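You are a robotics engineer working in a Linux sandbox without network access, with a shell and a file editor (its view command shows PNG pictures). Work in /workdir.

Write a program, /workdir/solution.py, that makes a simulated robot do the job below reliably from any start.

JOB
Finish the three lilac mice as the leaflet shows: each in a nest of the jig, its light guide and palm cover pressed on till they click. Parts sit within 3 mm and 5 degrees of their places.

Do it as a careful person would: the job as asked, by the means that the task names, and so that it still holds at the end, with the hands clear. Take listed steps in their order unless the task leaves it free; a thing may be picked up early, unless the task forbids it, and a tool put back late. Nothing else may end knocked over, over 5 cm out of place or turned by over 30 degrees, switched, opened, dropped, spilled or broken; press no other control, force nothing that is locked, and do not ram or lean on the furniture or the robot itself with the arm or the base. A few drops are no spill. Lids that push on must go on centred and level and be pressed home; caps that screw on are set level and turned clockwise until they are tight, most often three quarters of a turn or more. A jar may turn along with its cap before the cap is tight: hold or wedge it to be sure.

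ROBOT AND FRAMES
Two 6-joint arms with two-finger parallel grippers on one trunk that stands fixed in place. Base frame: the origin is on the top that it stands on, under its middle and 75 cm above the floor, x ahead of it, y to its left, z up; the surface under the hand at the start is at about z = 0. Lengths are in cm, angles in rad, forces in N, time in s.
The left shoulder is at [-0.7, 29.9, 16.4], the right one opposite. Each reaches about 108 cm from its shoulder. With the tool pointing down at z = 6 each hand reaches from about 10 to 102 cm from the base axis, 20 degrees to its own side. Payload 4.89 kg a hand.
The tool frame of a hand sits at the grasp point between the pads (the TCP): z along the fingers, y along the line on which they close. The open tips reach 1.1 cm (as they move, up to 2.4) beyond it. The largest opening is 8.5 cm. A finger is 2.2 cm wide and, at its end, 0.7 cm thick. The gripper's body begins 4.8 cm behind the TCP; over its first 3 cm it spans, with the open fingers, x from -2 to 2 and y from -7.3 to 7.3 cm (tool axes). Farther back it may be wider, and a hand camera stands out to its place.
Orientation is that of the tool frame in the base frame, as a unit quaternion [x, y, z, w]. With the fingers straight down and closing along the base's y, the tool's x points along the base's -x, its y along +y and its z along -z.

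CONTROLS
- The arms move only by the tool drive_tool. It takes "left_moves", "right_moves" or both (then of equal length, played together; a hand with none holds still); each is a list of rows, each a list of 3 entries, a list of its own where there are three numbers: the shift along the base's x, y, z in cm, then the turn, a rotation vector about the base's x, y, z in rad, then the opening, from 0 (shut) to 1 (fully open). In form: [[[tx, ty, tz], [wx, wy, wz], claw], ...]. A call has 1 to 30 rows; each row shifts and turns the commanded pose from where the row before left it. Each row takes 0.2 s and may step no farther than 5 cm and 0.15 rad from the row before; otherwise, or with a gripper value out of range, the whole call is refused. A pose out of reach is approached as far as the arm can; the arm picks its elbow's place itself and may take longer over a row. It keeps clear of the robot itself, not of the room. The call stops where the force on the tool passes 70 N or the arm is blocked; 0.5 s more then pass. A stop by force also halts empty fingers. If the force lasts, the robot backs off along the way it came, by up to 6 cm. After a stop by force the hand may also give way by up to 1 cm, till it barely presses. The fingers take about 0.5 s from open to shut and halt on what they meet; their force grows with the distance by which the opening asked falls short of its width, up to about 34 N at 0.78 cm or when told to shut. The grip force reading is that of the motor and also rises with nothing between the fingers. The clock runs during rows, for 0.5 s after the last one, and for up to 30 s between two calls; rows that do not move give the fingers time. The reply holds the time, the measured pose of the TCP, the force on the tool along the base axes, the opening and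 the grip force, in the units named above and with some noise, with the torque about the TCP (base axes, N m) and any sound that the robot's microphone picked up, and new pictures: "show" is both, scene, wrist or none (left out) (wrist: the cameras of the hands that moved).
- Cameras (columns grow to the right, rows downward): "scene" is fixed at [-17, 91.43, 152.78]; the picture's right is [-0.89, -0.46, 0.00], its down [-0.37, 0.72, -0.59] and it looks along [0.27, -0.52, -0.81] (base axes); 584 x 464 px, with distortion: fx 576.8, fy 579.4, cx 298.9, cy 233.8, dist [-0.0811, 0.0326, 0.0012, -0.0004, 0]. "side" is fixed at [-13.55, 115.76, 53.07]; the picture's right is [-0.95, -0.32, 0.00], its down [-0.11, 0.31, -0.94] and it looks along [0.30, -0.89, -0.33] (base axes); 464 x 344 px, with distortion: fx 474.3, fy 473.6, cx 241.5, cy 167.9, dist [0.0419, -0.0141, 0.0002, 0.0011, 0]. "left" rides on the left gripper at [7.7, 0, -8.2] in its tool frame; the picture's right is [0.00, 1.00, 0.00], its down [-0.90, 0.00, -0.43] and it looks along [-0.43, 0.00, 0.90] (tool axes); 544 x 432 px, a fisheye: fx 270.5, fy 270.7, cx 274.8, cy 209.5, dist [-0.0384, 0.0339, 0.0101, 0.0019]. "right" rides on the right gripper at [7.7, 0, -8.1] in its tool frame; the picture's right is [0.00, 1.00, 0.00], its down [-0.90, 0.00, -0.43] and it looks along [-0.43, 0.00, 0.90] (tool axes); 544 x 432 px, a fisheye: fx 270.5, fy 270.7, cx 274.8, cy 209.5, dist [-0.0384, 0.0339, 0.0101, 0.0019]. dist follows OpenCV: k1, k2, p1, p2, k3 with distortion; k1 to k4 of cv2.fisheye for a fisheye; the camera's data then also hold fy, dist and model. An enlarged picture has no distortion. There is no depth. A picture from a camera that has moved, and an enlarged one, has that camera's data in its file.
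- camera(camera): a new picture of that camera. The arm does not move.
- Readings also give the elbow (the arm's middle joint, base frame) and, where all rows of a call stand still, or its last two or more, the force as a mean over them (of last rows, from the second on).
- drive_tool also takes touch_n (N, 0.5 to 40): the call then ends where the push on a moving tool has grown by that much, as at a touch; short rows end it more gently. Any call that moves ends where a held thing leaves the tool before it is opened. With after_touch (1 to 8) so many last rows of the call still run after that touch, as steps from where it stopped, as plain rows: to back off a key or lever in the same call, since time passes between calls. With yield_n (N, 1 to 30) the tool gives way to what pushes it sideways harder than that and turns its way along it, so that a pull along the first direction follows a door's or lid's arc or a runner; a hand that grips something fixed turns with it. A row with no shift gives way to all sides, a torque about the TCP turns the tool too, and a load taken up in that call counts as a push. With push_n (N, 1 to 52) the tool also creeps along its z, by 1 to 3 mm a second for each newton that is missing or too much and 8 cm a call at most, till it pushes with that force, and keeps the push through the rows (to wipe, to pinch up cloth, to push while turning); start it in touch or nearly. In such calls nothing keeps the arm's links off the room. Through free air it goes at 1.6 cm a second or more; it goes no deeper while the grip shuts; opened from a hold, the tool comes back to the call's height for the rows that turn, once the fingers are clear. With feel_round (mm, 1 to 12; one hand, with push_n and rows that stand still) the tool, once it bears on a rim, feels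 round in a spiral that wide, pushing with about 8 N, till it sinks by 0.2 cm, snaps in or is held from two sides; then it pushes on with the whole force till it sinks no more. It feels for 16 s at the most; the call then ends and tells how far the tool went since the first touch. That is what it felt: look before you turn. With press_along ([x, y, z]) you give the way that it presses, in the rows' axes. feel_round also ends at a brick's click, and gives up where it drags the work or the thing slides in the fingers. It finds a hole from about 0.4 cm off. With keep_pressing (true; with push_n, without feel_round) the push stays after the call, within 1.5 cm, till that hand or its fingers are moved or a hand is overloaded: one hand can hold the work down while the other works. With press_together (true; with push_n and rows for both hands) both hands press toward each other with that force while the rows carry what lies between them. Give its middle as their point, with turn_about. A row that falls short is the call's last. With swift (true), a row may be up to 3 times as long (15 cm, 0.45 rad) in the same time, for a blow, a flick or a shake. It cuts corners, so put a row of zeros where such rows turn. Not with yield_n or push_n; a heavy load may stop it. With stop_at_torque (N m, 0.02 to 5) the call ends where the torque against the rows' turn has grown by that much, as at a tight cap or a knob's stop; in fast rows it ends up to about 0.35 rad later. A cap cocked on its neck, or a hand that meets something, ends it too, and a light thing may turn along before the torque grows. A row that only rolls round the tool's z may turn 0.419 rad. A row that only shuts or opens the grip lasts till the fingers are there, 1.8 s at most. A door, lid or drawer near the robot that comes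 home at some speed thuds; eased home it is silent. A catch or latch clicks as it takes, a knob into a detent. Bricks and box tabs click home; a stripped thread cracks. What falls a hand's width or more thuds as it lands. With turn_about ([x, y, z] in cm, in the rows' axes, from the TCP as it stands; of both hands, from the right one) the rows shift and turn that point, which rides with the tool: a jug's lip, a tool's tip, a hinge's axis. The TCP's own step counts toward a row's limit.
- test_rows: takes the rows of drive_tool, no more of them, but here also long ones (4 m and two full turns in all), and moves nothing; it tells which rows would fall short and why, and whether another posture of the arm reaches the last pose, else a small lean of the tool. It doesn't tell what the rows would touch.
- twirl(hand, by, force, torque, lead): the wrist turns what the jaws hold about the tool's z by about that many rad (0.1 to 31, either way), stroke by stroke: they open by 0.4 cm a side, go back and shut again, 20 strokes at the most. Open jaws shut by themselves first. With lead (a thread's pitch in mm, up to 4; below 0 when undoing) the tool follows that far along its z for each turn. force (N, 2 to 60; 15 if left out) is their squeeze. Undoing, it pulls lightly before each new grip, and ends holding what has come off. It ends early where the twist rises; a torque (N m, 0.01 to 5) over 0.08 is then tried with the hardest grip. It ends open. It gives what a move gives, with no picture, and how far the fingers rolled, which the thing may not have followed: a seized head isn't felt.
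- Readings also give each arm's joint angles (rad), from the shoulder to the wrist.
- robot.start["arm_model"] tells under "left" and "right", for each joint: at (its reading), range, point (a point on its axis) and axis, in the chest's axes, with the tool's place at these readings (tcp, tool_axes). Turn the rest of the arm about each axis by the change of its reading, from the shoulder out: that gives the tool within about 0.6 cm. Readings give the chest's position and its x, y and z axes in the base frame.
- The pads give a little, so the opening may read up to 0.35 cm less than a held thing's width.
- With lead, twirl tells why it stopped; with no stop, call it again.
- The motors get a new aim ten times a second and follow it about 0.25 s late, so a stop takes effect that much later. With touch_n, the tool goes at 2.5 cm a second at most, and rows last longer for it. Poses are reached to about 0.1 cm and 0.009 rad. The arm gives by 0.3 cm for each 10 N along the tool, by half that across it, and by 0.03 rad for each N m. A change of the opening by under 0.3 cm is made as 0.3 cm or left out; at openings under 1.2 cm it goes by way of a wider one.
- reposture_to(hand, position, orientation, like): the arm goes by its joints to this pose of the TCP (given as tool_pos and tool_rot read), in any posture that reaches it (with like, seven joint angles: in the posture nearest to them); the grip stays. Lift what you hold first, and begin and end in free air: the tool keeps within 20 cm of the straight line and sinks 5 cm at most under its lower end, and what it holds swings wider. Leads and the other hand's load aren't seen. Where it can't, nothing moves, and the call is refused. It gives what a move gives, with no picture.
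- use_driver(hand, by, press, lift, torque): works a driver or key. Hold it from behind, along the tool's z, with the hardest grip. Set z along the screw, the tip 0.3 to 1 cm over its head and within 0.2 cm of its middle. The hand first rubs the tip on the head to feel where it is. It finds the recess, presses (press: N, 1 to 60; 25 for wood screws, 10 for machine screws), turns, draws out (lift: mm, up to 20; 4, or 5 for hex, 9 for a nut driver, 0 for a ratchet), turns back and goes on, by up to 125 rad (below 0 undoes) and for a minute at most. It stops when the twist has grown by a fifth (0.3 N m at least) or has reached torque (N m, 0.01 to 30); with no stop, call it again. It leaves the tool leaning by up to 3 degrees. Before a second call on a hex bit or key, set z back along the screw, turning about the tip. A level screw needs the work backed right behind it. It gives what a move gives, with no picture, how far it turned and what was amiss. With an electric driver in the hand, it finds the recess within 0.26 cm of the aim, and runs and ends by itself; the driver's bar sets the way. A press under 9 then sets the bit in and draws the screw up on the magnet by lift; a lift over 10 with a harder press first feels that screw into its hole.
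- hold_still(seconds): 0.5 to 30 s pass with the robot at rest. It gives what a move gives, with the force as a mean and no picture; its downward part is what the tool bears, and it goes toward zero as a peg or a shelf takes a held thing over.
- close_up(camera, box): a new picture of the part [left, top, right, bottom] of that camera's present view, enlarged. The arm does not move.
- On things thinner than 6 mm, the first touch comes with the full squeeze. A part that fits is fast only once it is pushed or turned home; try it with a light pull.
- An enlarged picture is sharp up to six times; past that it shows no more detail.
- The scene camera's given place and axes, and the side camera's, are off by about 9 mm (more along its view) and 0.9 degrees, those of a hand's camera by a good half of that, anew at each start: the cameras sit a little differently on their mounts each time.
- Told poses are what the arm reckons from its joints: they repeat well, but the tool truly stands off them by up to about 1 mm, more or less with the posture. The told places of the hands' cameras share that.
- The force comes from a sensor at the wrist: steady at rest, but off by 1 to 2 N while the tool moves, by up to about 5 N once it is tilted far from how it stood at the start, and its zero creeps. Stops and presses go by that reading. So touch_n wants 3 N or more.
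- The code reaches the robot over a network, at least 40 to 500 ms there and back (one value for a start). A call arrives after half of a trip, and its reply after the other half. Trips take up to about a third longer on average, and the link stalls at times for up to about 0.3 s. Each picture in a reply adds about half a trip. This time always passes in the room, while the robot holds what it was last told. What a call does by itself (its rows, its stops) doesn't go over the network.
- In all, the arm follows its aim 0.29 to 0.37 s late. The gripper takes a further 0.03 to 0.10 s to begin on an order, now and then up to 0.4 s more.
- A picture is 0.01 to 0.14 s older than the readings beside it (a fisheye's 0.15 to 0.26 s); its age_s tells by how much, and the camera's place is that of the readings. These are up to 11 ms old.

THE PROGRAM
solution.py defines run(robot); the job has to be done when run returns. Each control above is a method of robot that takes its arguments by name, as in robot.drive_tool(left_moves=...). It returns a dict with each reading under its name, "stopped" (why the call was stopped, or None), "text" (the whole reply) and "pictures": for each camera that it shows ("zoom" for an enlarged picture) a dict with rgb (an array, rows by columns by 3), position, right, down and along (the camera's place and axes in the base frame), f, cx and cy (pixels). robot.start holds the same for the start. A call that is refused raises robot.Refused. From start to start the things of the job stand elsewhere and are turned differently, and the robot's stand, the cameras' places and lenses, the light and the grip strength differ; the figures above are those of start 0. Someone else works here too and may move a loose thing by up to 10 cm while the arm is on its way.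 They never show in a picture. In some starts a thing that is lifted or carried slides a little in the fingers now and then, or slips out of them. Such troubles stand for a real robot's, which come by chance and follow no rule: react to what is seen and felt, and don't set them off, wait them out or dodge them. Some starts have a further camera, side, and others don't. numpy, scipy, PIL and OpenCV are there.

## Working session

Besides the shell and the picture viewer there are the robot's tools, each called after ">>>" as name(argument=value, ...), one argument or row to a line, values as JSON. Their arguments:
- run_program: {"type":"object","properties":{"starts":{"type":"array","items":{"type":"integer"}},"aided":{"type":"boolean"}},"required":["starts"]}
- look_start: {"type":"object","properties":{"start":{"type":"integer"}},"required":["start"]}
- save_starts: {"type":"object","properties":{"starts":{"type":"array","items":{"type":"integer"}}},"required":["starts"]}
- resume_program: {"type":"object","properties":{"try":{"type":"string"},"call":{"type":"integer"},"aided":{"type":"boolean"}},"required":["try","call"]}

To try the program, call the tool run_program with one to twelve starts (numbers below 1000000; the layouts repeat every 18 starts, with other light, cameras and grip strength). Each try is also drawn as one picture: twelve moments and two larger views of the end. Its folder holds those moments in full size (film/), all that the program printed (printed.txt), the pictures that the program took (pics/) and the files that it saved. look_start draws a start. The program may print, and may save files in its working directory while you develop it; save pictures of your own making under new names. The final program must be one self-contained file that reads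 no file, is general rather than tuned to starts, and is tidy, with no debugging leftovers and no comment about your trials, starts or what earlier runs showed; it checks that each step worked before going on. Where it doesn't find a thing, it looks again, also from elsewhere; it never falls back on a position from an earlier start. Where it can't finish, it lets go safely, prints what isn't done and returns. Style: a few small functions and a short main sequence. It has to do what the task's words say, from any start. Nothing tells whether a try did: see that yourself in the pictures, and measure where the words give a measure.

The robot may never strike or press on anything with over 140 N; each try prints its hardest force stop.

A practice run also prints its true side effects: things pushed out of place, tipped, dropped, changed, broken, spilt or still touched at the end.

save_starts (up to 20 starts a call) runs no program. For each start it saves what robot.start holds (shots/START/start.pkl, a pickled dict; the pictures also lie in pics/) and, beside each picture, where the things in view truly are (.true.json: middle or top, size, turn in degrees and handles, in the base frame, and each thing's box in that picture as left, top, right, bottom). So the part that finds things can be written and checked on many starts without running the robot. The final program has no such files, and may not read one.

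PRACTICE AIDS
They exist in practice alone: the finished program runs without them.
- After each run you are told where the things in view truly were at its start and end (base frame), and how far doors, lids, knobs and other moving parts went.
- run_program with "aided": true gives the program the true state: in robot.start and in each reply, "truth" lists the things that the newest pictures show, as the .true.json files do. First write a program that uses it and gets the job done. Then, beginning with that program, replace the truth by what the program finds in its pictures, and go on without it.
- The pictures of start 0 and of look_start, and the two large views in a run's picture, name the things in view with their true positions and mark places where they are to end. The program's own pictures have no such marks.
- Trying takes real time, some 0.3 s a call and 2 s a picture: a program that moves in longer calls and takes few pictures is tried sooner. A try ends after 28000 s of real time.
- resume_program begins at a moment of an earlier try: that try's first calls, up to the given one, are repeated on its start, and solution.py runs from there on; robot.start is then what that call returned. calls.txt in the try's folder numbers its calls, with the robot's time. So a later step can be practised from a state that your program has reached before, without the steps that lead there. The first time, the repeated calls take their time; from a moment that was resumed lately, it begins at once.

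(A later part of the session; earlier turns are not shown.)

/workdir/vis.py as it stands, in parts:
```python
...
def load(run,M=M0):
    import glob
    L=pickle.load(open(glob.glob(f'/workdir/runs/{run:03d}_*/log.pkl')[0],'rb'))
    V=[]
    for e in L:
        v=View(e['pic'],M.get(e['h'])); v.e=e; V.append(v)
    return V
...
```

>>> run_program(
  starts=[14],
)

```text
start 14: the program ran to its end; ended at 27 s after 86 calls; force stops 0; side effects: none; picture: runs/015_start14/film.png
truly, at the start (base frame, cm): bare lilac mouse middle [41.3, 20.6, 1.9], turned 35.0 degrees; bare lilac mouse middle [10.9, 0.2, 1.9], turned -166.0 degrees; bare lilac mouse middle [22.6, 37.0, 1.9], turned -35.0 degrees; pink light guide middle [23.8, -28.8, 1.6], turned -90.0 degrees; lilac palm cover middle [22.7, -38.6, 1.6], turned -93.0 degrees; pink light guide middle [32.0, -28.8, 1.6], turned -90.0 degrees; lilac palm cover middle [31.9, -39.3, 1.6], turned -87.0 degrees; pink light guide middle [40.2, -28.8, 1.6], turned -90.0 degrees; lilac palm cover middle [40.3, -38.9, 1.6], turned -88.0 degrees; leaflet middle [60.9, 0.9, 13.3], turned -95.0 degrees; scroll wheel middle [43.2, 17.7, 2.4], turned to -0.0 degrees (shut 0.0, open 360.0); left mouse button middle [44.3, 19.4, 2.7], turned to -0.0 degrees (shut 0.0, open 1.0); right mouse button middle [41.3, 17.3, 2.7], turned to -0.0 degrees (shut 0.0, open 1.0); yellow speed button middle [41.8, 19.8, 3.4], slid to -0.0 (shut 0.0, open 0.1)
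truly, at the end (base frame, cm): bare lilac mouse middle [41.3, 20.6, 1.9], turned 35.0 degrees; bare lilac mouse middle [10.9, 0.2, 1.9], turned -166.0 degrees; bare lilac mouse middle [22.6, 37.0, 1.9], turned -35.0 degrees; pink light guide middle [23.8, -28.8, 1.6], turned -90.0 degrees; lilac palm cover middle [22.7, -38.6, 1.6], turned -93.0 degrees; pink light guide middle [32.0, -28.8, 1.6], turned -90.0 degrees; lilac palm cover middle [31.9, -39.3, 1.6], turned -87.0 degrees; pink light guide middle [40.2, -28.8, 1.6], turned -90.0 degrees; lilac palm cover middle [40.3, -38.9, 1.6], turned -88.0 degrees; right mouse button middle [41.3, 17.3, 2.7], turned to -0.0 degrees (shut 0.0, open 1.0); scroll wheel middle [43.2, 17.7, 2.4], turned to -0.0 degrees (shut 0.0, open 360.0); yellow speed button middle [41.8, 19.8, 3.4], slid to -0.0 (shut 0.0, open 0.1); leaflet middle [60.9, 0.9, 13.3], turned -95.0 degrees; left mouse button middle [44.3, 19.4, 2.7], turned to -0.0 degrees (shut 0.0, open 1.0); right mouse button middle [12.1, 3.2, 2.7], turned to -0.0 degrees (shut 0.0, open 1.0); yellow speed button middle [10.7, 1.1, 3.4], slid to -0.0 (shut 0.0, open 0.1)
truly, parts that move: scroll wheel turns from 0 (shut) to 360 (open) degrees: -0 at the start, -0 to -0 on the way, -0 at the end; left mouse button turns from 0 (shut) to 1 (open) degrees: -0 at the start, -0 to -0 on the way, -0 at the end; right mouse button turns from 0 (shut) to 1 (open) degrees: -0 at the start, -0 to -0 on the way, -0 at the end; yellow speed button slides from 0 (shut) to 1 (open) mm: -0 at the start, -0 to -0 on the way, -0 at the end; yellow thumb button slides from 0 (shut) to 1 (open) mm: -0 at the start, -0 to -0 on the way, -0 at the end; left mouse button turns from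 0 (shut) to 1 (open) degrees: -0 at the start, -0 to -0 on the way, -0 at the end; left mouse button turns from 0 (shut) to 1 (open) degrees: -0 at the start, -0 to -0 on the way, -0 at the end; right mouse button turns from 0 (shut) to 1 (open) degrees: -0 at the start, -0 to -0 on the way, -0 at the end
[-2.466, -0.269, 0.0, 1.717, 1.45, 1.567, -2.468] [15.29, 35.48, 57.4]
0 23.6 35.3 -94.0 19 YY- YY-  {'et the other arm'}
1 18.2 31.6 156.0 16 -YY --Y  {'et the other arm'}
3 24.4 29.7 4.0 22 YYY YYY  set()
5 29.8 38.5 6.0 24 YYY YYY  set()
6 21.5 36.8 -57.0 16 Y-- YY-  {'et the other arm'}
7 23.0 40.0 -174.0 17 --Y --Y  {'et the other arm'}
8 9.9 24.9 43.0 18 -YY -YY  {"the robot's body"}
10 21.8 36.2 -133.0 17 --Y --Y  {"the robot's body"}
13 5.2 18.4 178.0 24 YYY -YY  {"the robot's body"}
13 21.7 42.6 -10.0 16 --- Y--  {'et the other arm'}
14 22.6 37.0 55.0 17 -YY -YY  {'at the shoulder)'}
15 13.7 26.8 -176.0 17 --- ---  {"the robot's body"}
17 13.8 26.4 164.0 17 -YY -YY  {"the robot's body"}
```

```bash
cd /workdir; ls; ls runs; cat dev.py; cat vis.py; cat mont.py; cat solution.py
```

```text
__pycache__
cal0.py
dev.py
mice.pkl
mont.py
pics
runs
shots
solution.py
start0
t.py
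v
vis.py
002_start15
003_start0
004_start0
005_start0
006_start0
007_start0
008_start0
009_start0
010_start0
011_start0
012_start0
014_start14
015_start14
import numpy as np, cv2, pickle, json
from scipy.spatial.transform import Rotation as Rot
DOWN=np.array([[-1,0,0],[0,1,0],[0,0,-1.]])
def Rz(a): return Rot.from_euler('z',a,degrees=True).as_matrix()
def Ry(a): return Rot.from_euler('y',a,degrees=True).as_matrix()
def Rx(a): return Rot.from_euler('x',a,degrees=True).as_matrix()
def tiltyaw(R):
    z=-R[:,2]; ax=np.cross([0,0,1],z); n=np.linalg.norm(ax); t=ax/max(n,1e-9)*np.arctan2(n,z[2])
    M=Rot.from_rotvec(-t).as_matrix()@R@DOWN.T
    return t,np.degrees(np.arctan2(M[1,0],M[0,0]))
def azim(h,p):
    sg=1 if h=='left' else -1; d=np.array(p[:2])-[6,42*sg]
    return np.degrees(np.arctan2(d[1],d[0])+sg*np.arcsin(min(1,13.3/np.hypot(*d))))
class Dev:
    def __init__(s,robot):
        s.r=robot; s.last=dict(robot.start); s.claw={h:robot.start[h+'_width']/8.5 for h in('left','right')}; s.log=[]
        s.truth=robot.start.get('truth')
    def upd(s,r):
        s.last.update(r)
        if r.get('truth'): s.truth=r['truth']
        return r
    def pose(s,h): return np.array(s.last[h+'_tool_pos']),Rot.from_quat(s.last[h+'_tool_rot']).as_matrix()
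    def rows(s,h,p,R=None,claw=None,step=4.0,ast=0.14):
        p0,R0=s.pose(h)
        if R is None:R=R0
        if claw is not None: s.claw[h]=claw
        p=np.array(p,float); d=p-p0
        def split(R,p):
            t,y=tiltyaw(R); b=azim(h,p); return t,b+(y-b+180)%360-180
        t0,y0=split(R0,p0); t1,y1=split(R,p)
        n=int(max(1,np.ceil(np.linalg.norm(d)/step),np.ceil((np.radians(abs(y1-y0))+np.linalg.norm(t1-t0))/ast)))
        Rs=[Rot.from_rotvec(t0+(t1-t0)*k/n).as_matrix()@Rz(y0+(y1-y0)*k/n)@DOWN for k in range(n+1)]
        return [[(d/n).tolist(),Rot.from_matrix(b@a.T).as_rotvec().tolist(),float(min(1,s.claw[h]))] for a,b in zip(Rs,Rs[1:])]
    def go(s,h,p,R=None,claw=None,step=4.0,**k):
        rows=s.rows(h,p,R,claw,step)
        for i in range(0,len(rows),30):
            r=s.upd(s.r.drive_tool(**{h+'_moves':rows[i:i+30]},**k))
            if r['stopped']: break
        return r
    def grip(s,h,claw,**k):
        s.claw[h]=claw
        return s.upd(s.r.drive_tool(**{h+'_moves':[[[0,0,0],[0,0,0],claw]]},**k))
    def cam(s,h):
        r=s.r.camera(camera=h); s.rec(h,r['pictures'][h],r); return r['pictures'][h]
    def zoom(s,h,box):
        r=s.r.close_up(camera=h,box=[int(b) for b in box]); s.rec(h,r['pictures']['zoom'],r); return r['pictures']['zoom']
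    def rec(s,h,pic,r):
        if r.get('truth'): s.truth=r['truth']
        s.log.append(dict(h=h,pic=pic,pose=s.pose(h) if h in('left','right') else None,truth=r.get('truth'),width=s.last.get(h+'_width')))
    def dump(s): pickle.dump(s.log,open('log.pkl','wb'))
    def aim(s,h,target,dist,R,**k):
        """camera axis through target"""
        c=np.array([7.7,0,-8.15]); al=np.array([-0.4315,0,0.9022])
        return s.go(h,np.array(target)-R@(c+al*dist),R,**k)
    def zoom_at(s,h,P,span):
        pic=s.cam(h) if False else None
        p,R=s.pose(h)
        c=p+R@np.array([7.7,0,-8.15]); M=np.array([[0,1,0],[-.9022,0,-.4315],[-.4315,0,.9022]])@R.T
        q=M@(np.array(P)-c); r=np.hypot(q[0],q[1]); th=np.arctan2(r,q[2]); f=s.r.start['pictures'].get(h,dict(f=270.5,cx=274.8,cy=209.5))
        u=f['cx']+f['f']*th*q[0]/max(r,1e-9); v=f['cy']+f['f']*th*q[1]/max(r,1e-9)
        w=max(46,f['f']*span/2/np.linalg.norm(q))
        return s.zoom(h,[max(0,u-w),max(0,v-w),min(543,u+w),min(431,v+w)])
def brief(r,h,tag=''):
    extra=[l for l in r['text'].split('\n') if not l.startswith(('left_','right_','chest','time','left joints','right joints'))]
    print(tag,'t',r['time'],'p',r[h+'_tool_pos'],'F',r[h+'_ft_force'],'T',r[h+'_torque'],'w',r[h+'_width'],'g',r[h+'_grasp_force'],'|',str(r['stopped'])[:20],'|',' '.join(extra)[:110])
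def things(d,name): return [(t['centre'],t.get('yaw'),t.get('tilt')) for t in d.truth if name in t['name']] if isinstance(d.truth,list) else d.truth
def tr(d,name,near):
    L=[t for t in d.truth if name in t['name'] and 'size' in t]
    if not L: return None
    t=min(L,key=lambda t:np.linalg.norm(np.array(t['centre'][:2])-near[:2])); return t['centre'],t['yaw'],t['tilt']
def rel(d,h,v,n=1,claw=None,w=(0,0,0),still=0,**k):
    if claw is not None: d.claw[h]=claw
    c=min(1,d.claw[h])
    return d.upd(d.r.drive_tool(**{h+'_moves':[[(np.array(v)/n).tolist(),(np.array(w)/n).tolist(),c]]*n+[[[0,0,0],[0,0,0],c]]*still},**k))
import numpy as np, cv2, pickle
from scipy.spatial.transform import Rotation as Rot
from scipy.optimize import least_squares
from scipy import ndimage as ndi
class View:
    def __init__(s,pic,mount=None):
        s.pic=pic; s.rgb=np.asarray(pic['rgb']); s.mount=np.zeros(6) if mount is None else mount
        A=np.array([pic['right'],pic['down'],pic['along']],float); u,_,vt=np.linalg.svd(A); s.A0=u@vt; s.p0=np.array(pic['position'],float)
    def frame(s,mount=None):
        m=s.mount if mount is None else mount
        return s.p0+m[:3]@s.A0, Rot.from_rotvec(m[3:6]).as_matrix()@s.A0
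    def project(s,P,mount=None):
        p,A=s.frame(mount); q=(np.asarray(P,float)-p)@A.T; c=s.pic; k=c.get('dist')
        m=s.mount if mount is None else mount
        fs=1+m[6] if len(m)>6 else 1
        if c.get('model')=='fisheye':
            r=np.hypot(q[...,0],q[...,1])+1e-9; t=np.arctan2(r,q[...,2]); g=t*(1+k[0]*t**2+k[1]*t**4+k[2]*t**6+k[3]*t**8)/r
            x,y=q[...,0]*g,q[...,1]*g
        else:
            z=np.maximum(q[...,2],1e-3); x,y=q[...,0]/z,q[...,1]/z
            if k is not None:
                r2=np.minimum(x*x+y*y,2); g=1+k[0]*r2+k[1]*r2**2+k[4]*r2**3
                x,y=x*g+2*k[2]*x*y+k[3]*(r2+2*x*x),y*g+k[2]*(r2+2*y*y)+2*k[3]*x*y
        return np.stack([c['cx']+fs*c['f']*x,c['cy']+fs*c.get('fy',c['f'])*y],-1)
    def ray(s,uv):
        p,A=s.frame(); uv=np.asarray(uv,float); c=s.pic
        d=np.stack([(uv[...,0]-c['cx'])/c['f'],(uv[...,1]-c['cy'])/c['f'],np.ones(uv.shape[:-1])],-1)@A
        return p,d/np.linalg.norm(d,axis=-1,keepdims=True)
    def plane(s,o,ex,ey,n,m,res):
        i,j=np.mgrid[0:n,0:m]; P=np.array(o)+i[...,None]*res*np.array(ex)+j[...,None]*res*np.array(ey)
        uv=s.project(P).astype(np.float32); return cv2.remap(s.rgb,uv[...,0],uv[...,1],cv2.INTER_CUBIC)
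    def top(s,x0,x1,y0,y1,z,res):
        return s.plane([x0,y0,z],[1,0,0],[0,1,0],int((x1-x0)/res),int((y1-y0)/res),res)
def tri(views,uvs):
    M=np.zeros((3,3));b=np.zeros(3)
    for v,uv in zip(views,uvs):
        p,d=v.ray(uv); N=np.eye(3)-np.outer(d,d); M+=N; b+=N@p
    P=np.linalg.solve(M,b); return P,[np.round(v.project(P)-uv,1) for v,uv in zip(views,uvs)]
def save(f,rgb): cv2.imwrite(f,np.ascontiguousarray(rgb[...,::-1]))
def profile(img,uv,n,reach,step=.5):
    t=np.arange(-reach,reach+step/2,step); q=(uv[:,None]+t[None,:,None]*n[:,None]).astype(np.float32)
    return t,cv2.remap(img,q[...,0],q[...,1],cv2.INTER_LINEAR,borderMode=cv2.BORDER_REPLICATE)
M0={'left':np.array([-0.1994,-0.1296,-0.8722,0.0026,-0.0023,-0.0038]),'right':np.array([-0.2548,0.3065,0.0862,-0.011,0.0004,0.0026])}
def load(run,M=M0):
    import glob
    L=pickle.load(open(glob.glob(f'/workdir/runs/{run:03d}_*/log.pkl')[0],'rb'))
    V=[]
    for e in L:
        v=View(e['pic'],M.get(e['h'])); v.e=e; V.append(v)
    return V
def grid(im,x0,y0,res,step=1,col=(0,255,255),alpha=.35):
    """im rows=x, cols=y"""
    o=im.copy(); n,m=im.shape[:2]
    for x in np.arange(np.ceil(x0/step)*step,x0+n*res,step):
        r=int(round((x-x0)/res)); cv2.line(o,(0,r),(m,r),col); cv2.putText(im,f'{x:g}',(0,r-2),0,.4,col)
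    for y in np.arange(np.ceil(y0/step)*step,y0+m*res,step):
        c=int(round((y-y0)/res)); cv2.line(o,(c,0),(c,n),col); cv2.putText(im,f'{y:g}',(c+2,10),0,.4,col)
    return cv2.addWeighted(im,1-alpha,o,alpha,0)
import sys,cv2,numpy as np
def mont(files,out,cols,scale=1.0,labels=None):
    ims=[cv2.imread(f) if isinstance(f,str) else f for f in files]
    ims=[cv2.resize(i,None,fx=scale,fy=scale,interpolation=cv2.INTER_CUBIC if scale>1 else cv2.INTER_AREA) for i in ims]
    h=max(i.shape[0] for i in ims);w=max(i.shape[1] for i in ims)
    rows=(len(ims)+cols-1)//cols
    M=np.zeros((rows*h,cols*w,3),np.uint8)
    for k,i in enumerate(ims):
        M[k//cols*h:k//cols*h+i.shape[0],k%cols*w:k%cols*w+i.shape[1]]=i
        t=labels[k] if labels else (files[k][-28:] if isinstance(files[k],str) else str(k))
        cv2.putText(M,t,(k%cols*w+3,k//cols*h+14),0,0.45,(0,255,255),1)
    cv2.imwrite(out,M)
if __name__=='__main__':
    mont(sys.argv[4:],sys.argv[1],int(sys.argv[2]),float(sys.argv[3]))
import sys,time; sys.path.insert(0,'/workdir')
from dev import *
def run(robot):
    d=Dev(robot)
    for h in('left','right'):
        p=d.pose(h)[0]; d.go(h,[p[0],p[1],38])
    for p in([42,42,38],[35,68,38],[15,82,38],[-15,76,38]): d.go('left',p,DOWN)
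    print(d.last['left_joint angles'],d.last['left_elbow'])
    d.go('right',[35,0,25],DOWN)
    def test(h,p,R):
        rows=d.rows(h,p+[0,0,8],R,step=40,ast=.8)+[[[0,0,-8],[0,0,0],1]]
        return robot.test_rows(**{h+'_moves':rows})['text']
    for s,L in pickle.load(open('/workdir/mice.pkl','rb')).items():
        for x,y,a in L:
            if np.hypot(x-6,y-42)>24.5: continue
            out=''; why=set()
            for flip in(0,180):
                for tilt in(20,0,-20):
                    T=Rz(a)@Ry(tilt)@Rz(flip)@DOWN; p=np.array([x,y,0])+Rz(a)@[1.3,0,.7]-T[:,2]*1.75
                    r=test('right',p,T); out+='Y' if 'every' in r else '-'
                    if 'every' not in r: why.add(r.split(': ')[2].split(';')[0][-16:])
                out+=' '
            print(s,x,y,a,round(np.hypot(x-6,y-42)),out,why)
    robot.camera(camera='scene')
```

View /workdir/start0/pics/000_scene.png

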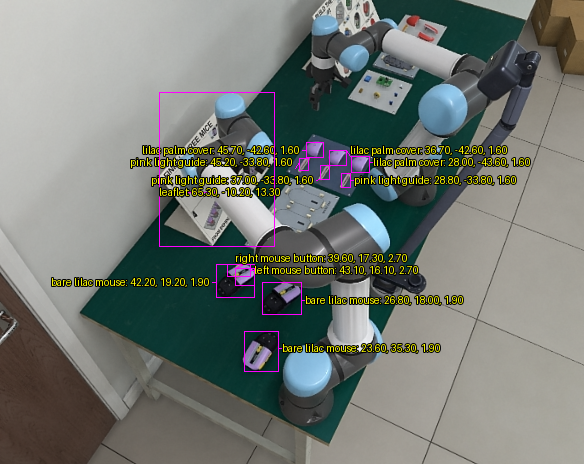

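```bash
cd /workdir; ls runs/014_start14 runs/014_start14/pics; ls v | head -100; cat cal0.py; python3 -c "
import pickle
for k,v in pickle.load(open('mice.pkl','rb')).items(): print(k,v)"
```

```text
runs/014_start14:
calls.txt
film
film.png
log.pkl
pics
printed.txt
solution.py

runs/014_start14/pics:
000_left.json
000_left.png
000_right.json
000_right.png
000_scene.json
000_scene.png
000_side.json
000_side.png
006_left.json
006_left.png
008_left.json
008_left.png
011_left.json
011_left.png
a.png
b.png
c.png
from vis import *
L=pickle.load(open('runs/005_start0/log.pkl','rb'))
for e in L[:4]:
    p,R=e['pose']; v=View(e['pic']); print(np.round(R.T@(v.p0-p),3), np.round(v.A0@R,4).tolist())
import sys; FS=float(sys.argv[1]); np.set_printoptions(suppress=True,linewidth=200)
def rects(v):
    g=cv2.cvtColor(v.rgb,cv2.COLOR_RGB2GRAY).astype(np.float32)
    out={}
    for k,y in enumerate((-19.7,-10,-0.3)):
        c=v.project(np.array([34.3,y,1])); 
        if not(15<c[0]<529 and 15<c[1]<529): continue
        bg=cv2.medianBlur(g.astype(np.uint8),101).astype(np.float32)
        m=cv2.morphologyEx((g<.7*bg).astype(np.uint8),cv2.MORPH_OPEN,np.ones((5,5),np.uint8))
        n,lab,st,cen=cv2.connectedComponentsWithStats(m)
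        i=1+np.argmin(np.linalg.norm(cen[1:]-c,axis=1))
        if np.linalg.norm(cen[i]-c)>25 or st[i,4]>3000: continue
        M=cv2.dilate((lab==i).astype(np.uint8),np.ones((7,7),np.uint8))>0
        ring=(cv2.dilate(M.astype(np.uint8),np.ones((3,3),np.uint8))>0)&~M
        w=np.clip(np.median(g[ring])-g,0,None)*M; yy,xx=np.mgrid[:g.shape[0],:g.shape[1]]
        out[k]=np.array([(w*xx).sum(),(w*yy).sum()])/w.sum()
    return out
for h in('left','right'):
    V=[View(e['pic']) for e in L if e['h']==h and 'model' not in e['pic']]
    O=[rects(v) for v in V]; print([list(o) for o in O])
    def res(x):
        P=x[7:].reshape(3,3)
        return np.concatenate([v.project(P[k],x[:7])-c for v,o in zip(V,O) for k,c in o.items()]+[x[6:7]*FS])
    x=least_squares(res,np.r_[np.zeros(7),34.3,-19.7,1,34.3,-10,1,34.3,-.3,1],loss='soft_l1')
    print(h,np.round(x.x,4),np.round(x.fun,1))
0 [(23.6, 35.3, -94.0), (26.8, 18.0, 68.0), (42.2, 19.2, 71.0)]
1 [(18.2, 31.6, 156.0), (31.9, 17.0, 28.0), (37.8, 37.4, -94.0)]
2 [(13.8, 1.0, 62.0), (30.1, 35.3, 21.0), (49.9, 48.2, -116.0)]
3 [(21.3, 15.9, 36.0), (24.4, 29.7, 4.0), (44.5, 42.4, -1.0)]
4 [(13.9, 3.5, 119.0), (30.3, 33.0, -17.0), (38.4, 47.7, -53.0)]
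5 [(23.6, 20.2, -169.0), (29.8, 38.5, 6.0), (48.1, 22.2, 13.0)]
6 [(21.1, 11.2, 20.0), (21.5, 36.8, -57.0), (43.5, 16.3, -135.0)]
7 [(23.0, 40.0, -174.0), (26.9, 20.9, -146.0), (53.9, 21.6, 109.0)]
8 [(9.9, 24.9, 43.0), (14.9, 72.9, 43.0), (32.8, 61.5, 8.0)]
9 [(21.9, 13.6, 132.0), (37.2, 25.2, -119.0), (44.7, 41.4, 179.0)]
10 [(14.1, 10.5, -9.0), (21.8, 36.2, -133.0), (42.6, 18.4, 179.0)]
11 [(33.0, 24.4, 178.0), (41.6, 11.8, 8.0), (53.5, 32.6, -63.0)]
12 [(34.3, 25.1, 10.0), (41.5, 39.0, 18.0), (45.4, 12.5, 9.0)]
13 [(5.2, 18.4, 178.0), (21.7, 42.6, -10.0), (29.9, 54.7, 15.0)]
14 [(10.9, 0.2, -76.0), (22.6, 37.0, 55.0), (41.3, 20.6, 125.0)]
15 [(13.7, 26.8, -176.0), (34.0, 19.1, -22.0), (40.3, 39.0, -68.0)]
16 [(13.8, 0.6, -121.0), (38.0, 27.1, -111.0), (39.6, 48.7, 37.0)]
17 [(13.2, -8.8, 83.0), (13.8, 26.4, 164.0), (35.2, 46.3, 156.0)]
```

```bash
cd /workdir; python3 mont.py v/a.png 3 1.0 runs/014_start14/pics/006_left.png runs/014_start14/pics/008_left.png runs/014_start14/pics/011_left.png; ls runs/003_start0/pics | tr '\n' ' '; ls runs/012_start0/pics | tr '\n' ' '; cat runs/012_start0/solution.py; cat runs/011_start0/solution.py
```

```text
000_left.json 000_left.png 000_right.json 000_right.png 000_scene.json 000_scene.png 000_side.json 000_side.png 003_zoom.json 003_zoom.png 006_zoom.json 006_zoom.png 008_zoom.json 008_zoom.png 011_zoom.json 011_zoom.png 013_zoom.json 013_zoom.png 016_zoom.json 016_zoom.png 018_zoom.json 018_zoom.png 021_zoom.json 021_zoom.png 023_zoom.json 023_zoom.png 024_zoom.json 024_zoom.png 027_zoom.json 027_zoom.png 028_zoom.json 028_zoom.png 030_zoom.json 030_zoom.png 031_zoom.json 031_zoom.png 034_zoom.json 034_zoom.png 035_zoom.json 035_zoom.png 037_zoom.json 037_zoom.png 038_zoom.json 038_zoom.png 041_zoom.json 041_zoom.png 042_zoom.json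 042_zoom.png 139_zoom.json 139_zoom.png 143_zoom.json 143_zoom.png 145_zoom.json 145_zoom.png 168_zoom.json 168_zoom.png 170_zoom.json 170_zoom.png 171_zoom.json 171_zoom.png import sys; sys.path.insert(0,'/workdir')
from dev import *
def run(robot):
    d=Dev(robot); h='right'; N=np.array([41,-10,4])
    rel(d,'left',[-2,6,-1],2)
    def look(): d.zoom_at('left',N,10); print('   ',tr(d,'cover',N),tr(d,'lilac mouse',N))
    d.go(h,[41.3,-10.1,9],DOWN,claw=0); d.grip(h,0); look()
    r=rel(d,h,[0,0,-2.5],15,touch_n=4); brief(r,h,'down'); look()
    for k in range(20):
        r=rel(d,h,[0,0,-.1]); brief(r,h,'press')
        if r['right_ft_force'][2]>42: break
    look()
    rel(d,h,[0,0,6],2,claw=1); look();d.zoom(h,[140,130,410,400])
    d.dump()
import sys; sys.path.insert(0,'/workdir')
from dev import *
def run(robot):
    d=Dev(robot); h='right'; d.claw[h]=0; N=np.array([41,-10,4])
    def look(): d.zoom_at('left',N,10); print('   ',tr(d,'cover',N),tr(d,'lilac mouse',N))
    C=np.array([36.78,-42.72,1.6]); Rc=Rz(-2)@Ry(-9)
    T=Rz(-2)@DOWN; p=C+Rz(-2)@[-1.2,0,0]; p[2]=.55+1.75
    d.go(h,p+[0,0,10],T,claw=.92); d.go(h,p,T); d.zoom(h,[140,130,410,400]); brief(d.grip(h,0),h,'grip'); print(tr(d,'cover',C)); d.zoom(h,[140,130,410,400])
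    p=d.pose(h)[0]; rel(d,h,[0,0,10],4); d.zoom(h,[140,130,410,400]); print(tr(d,'cover',C))
    S=np.array([37.62+3.8,-9.95,3.35]); p2=S+Rc.T@(p-C); T2=Rc.T@T; print(p2)
    d.go(h,p2+[0,0,6],T2); d.go(h,p2+[.1,0,1.2],T2); d.zoom(h,[140,130,410,400]); look()
    r=rel(d,h,[0,0,-1.5],15,touch_n=4); brief(r,h,'down'); look()
    for k in range(12):
        r=rel(d,h,[0,0,-.1]); brief(r,h,'press')
        if r['right_ft_force'][2]>30: break
    look()
    r=d.grip(h,.9); brief(r,h,'open'); look()
    rel(d,h,[0,0,6],2); look();d.zoom(h,[140,130,410,400])
    d.dump()
```

View /workdir/v/a.png

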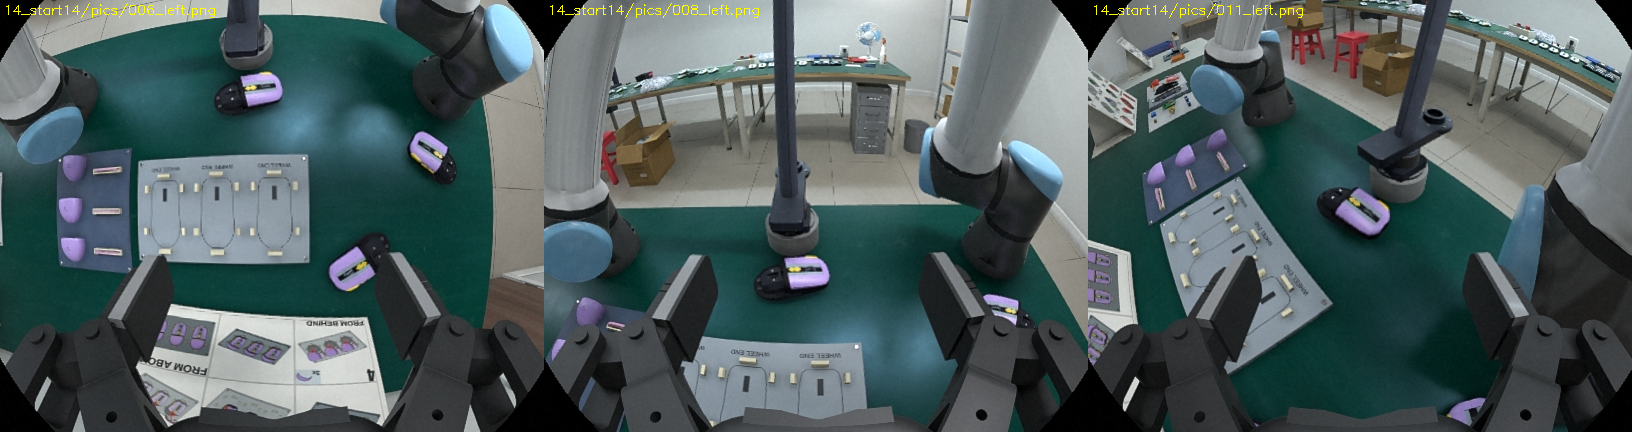

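```bash
cd /workdir; python3 mont.py v/a.png 4 0.85 runs/003_start0/pics/0{03,06,08,11,13,16,18,21}_zoom.png;  python3 mont.py v/b.png 4 0.85 runs/003_start0/pics/0{23,24,27,28,30,31,34,35,37,38,41,42}_zoom.png
```

```text
(no output)
```

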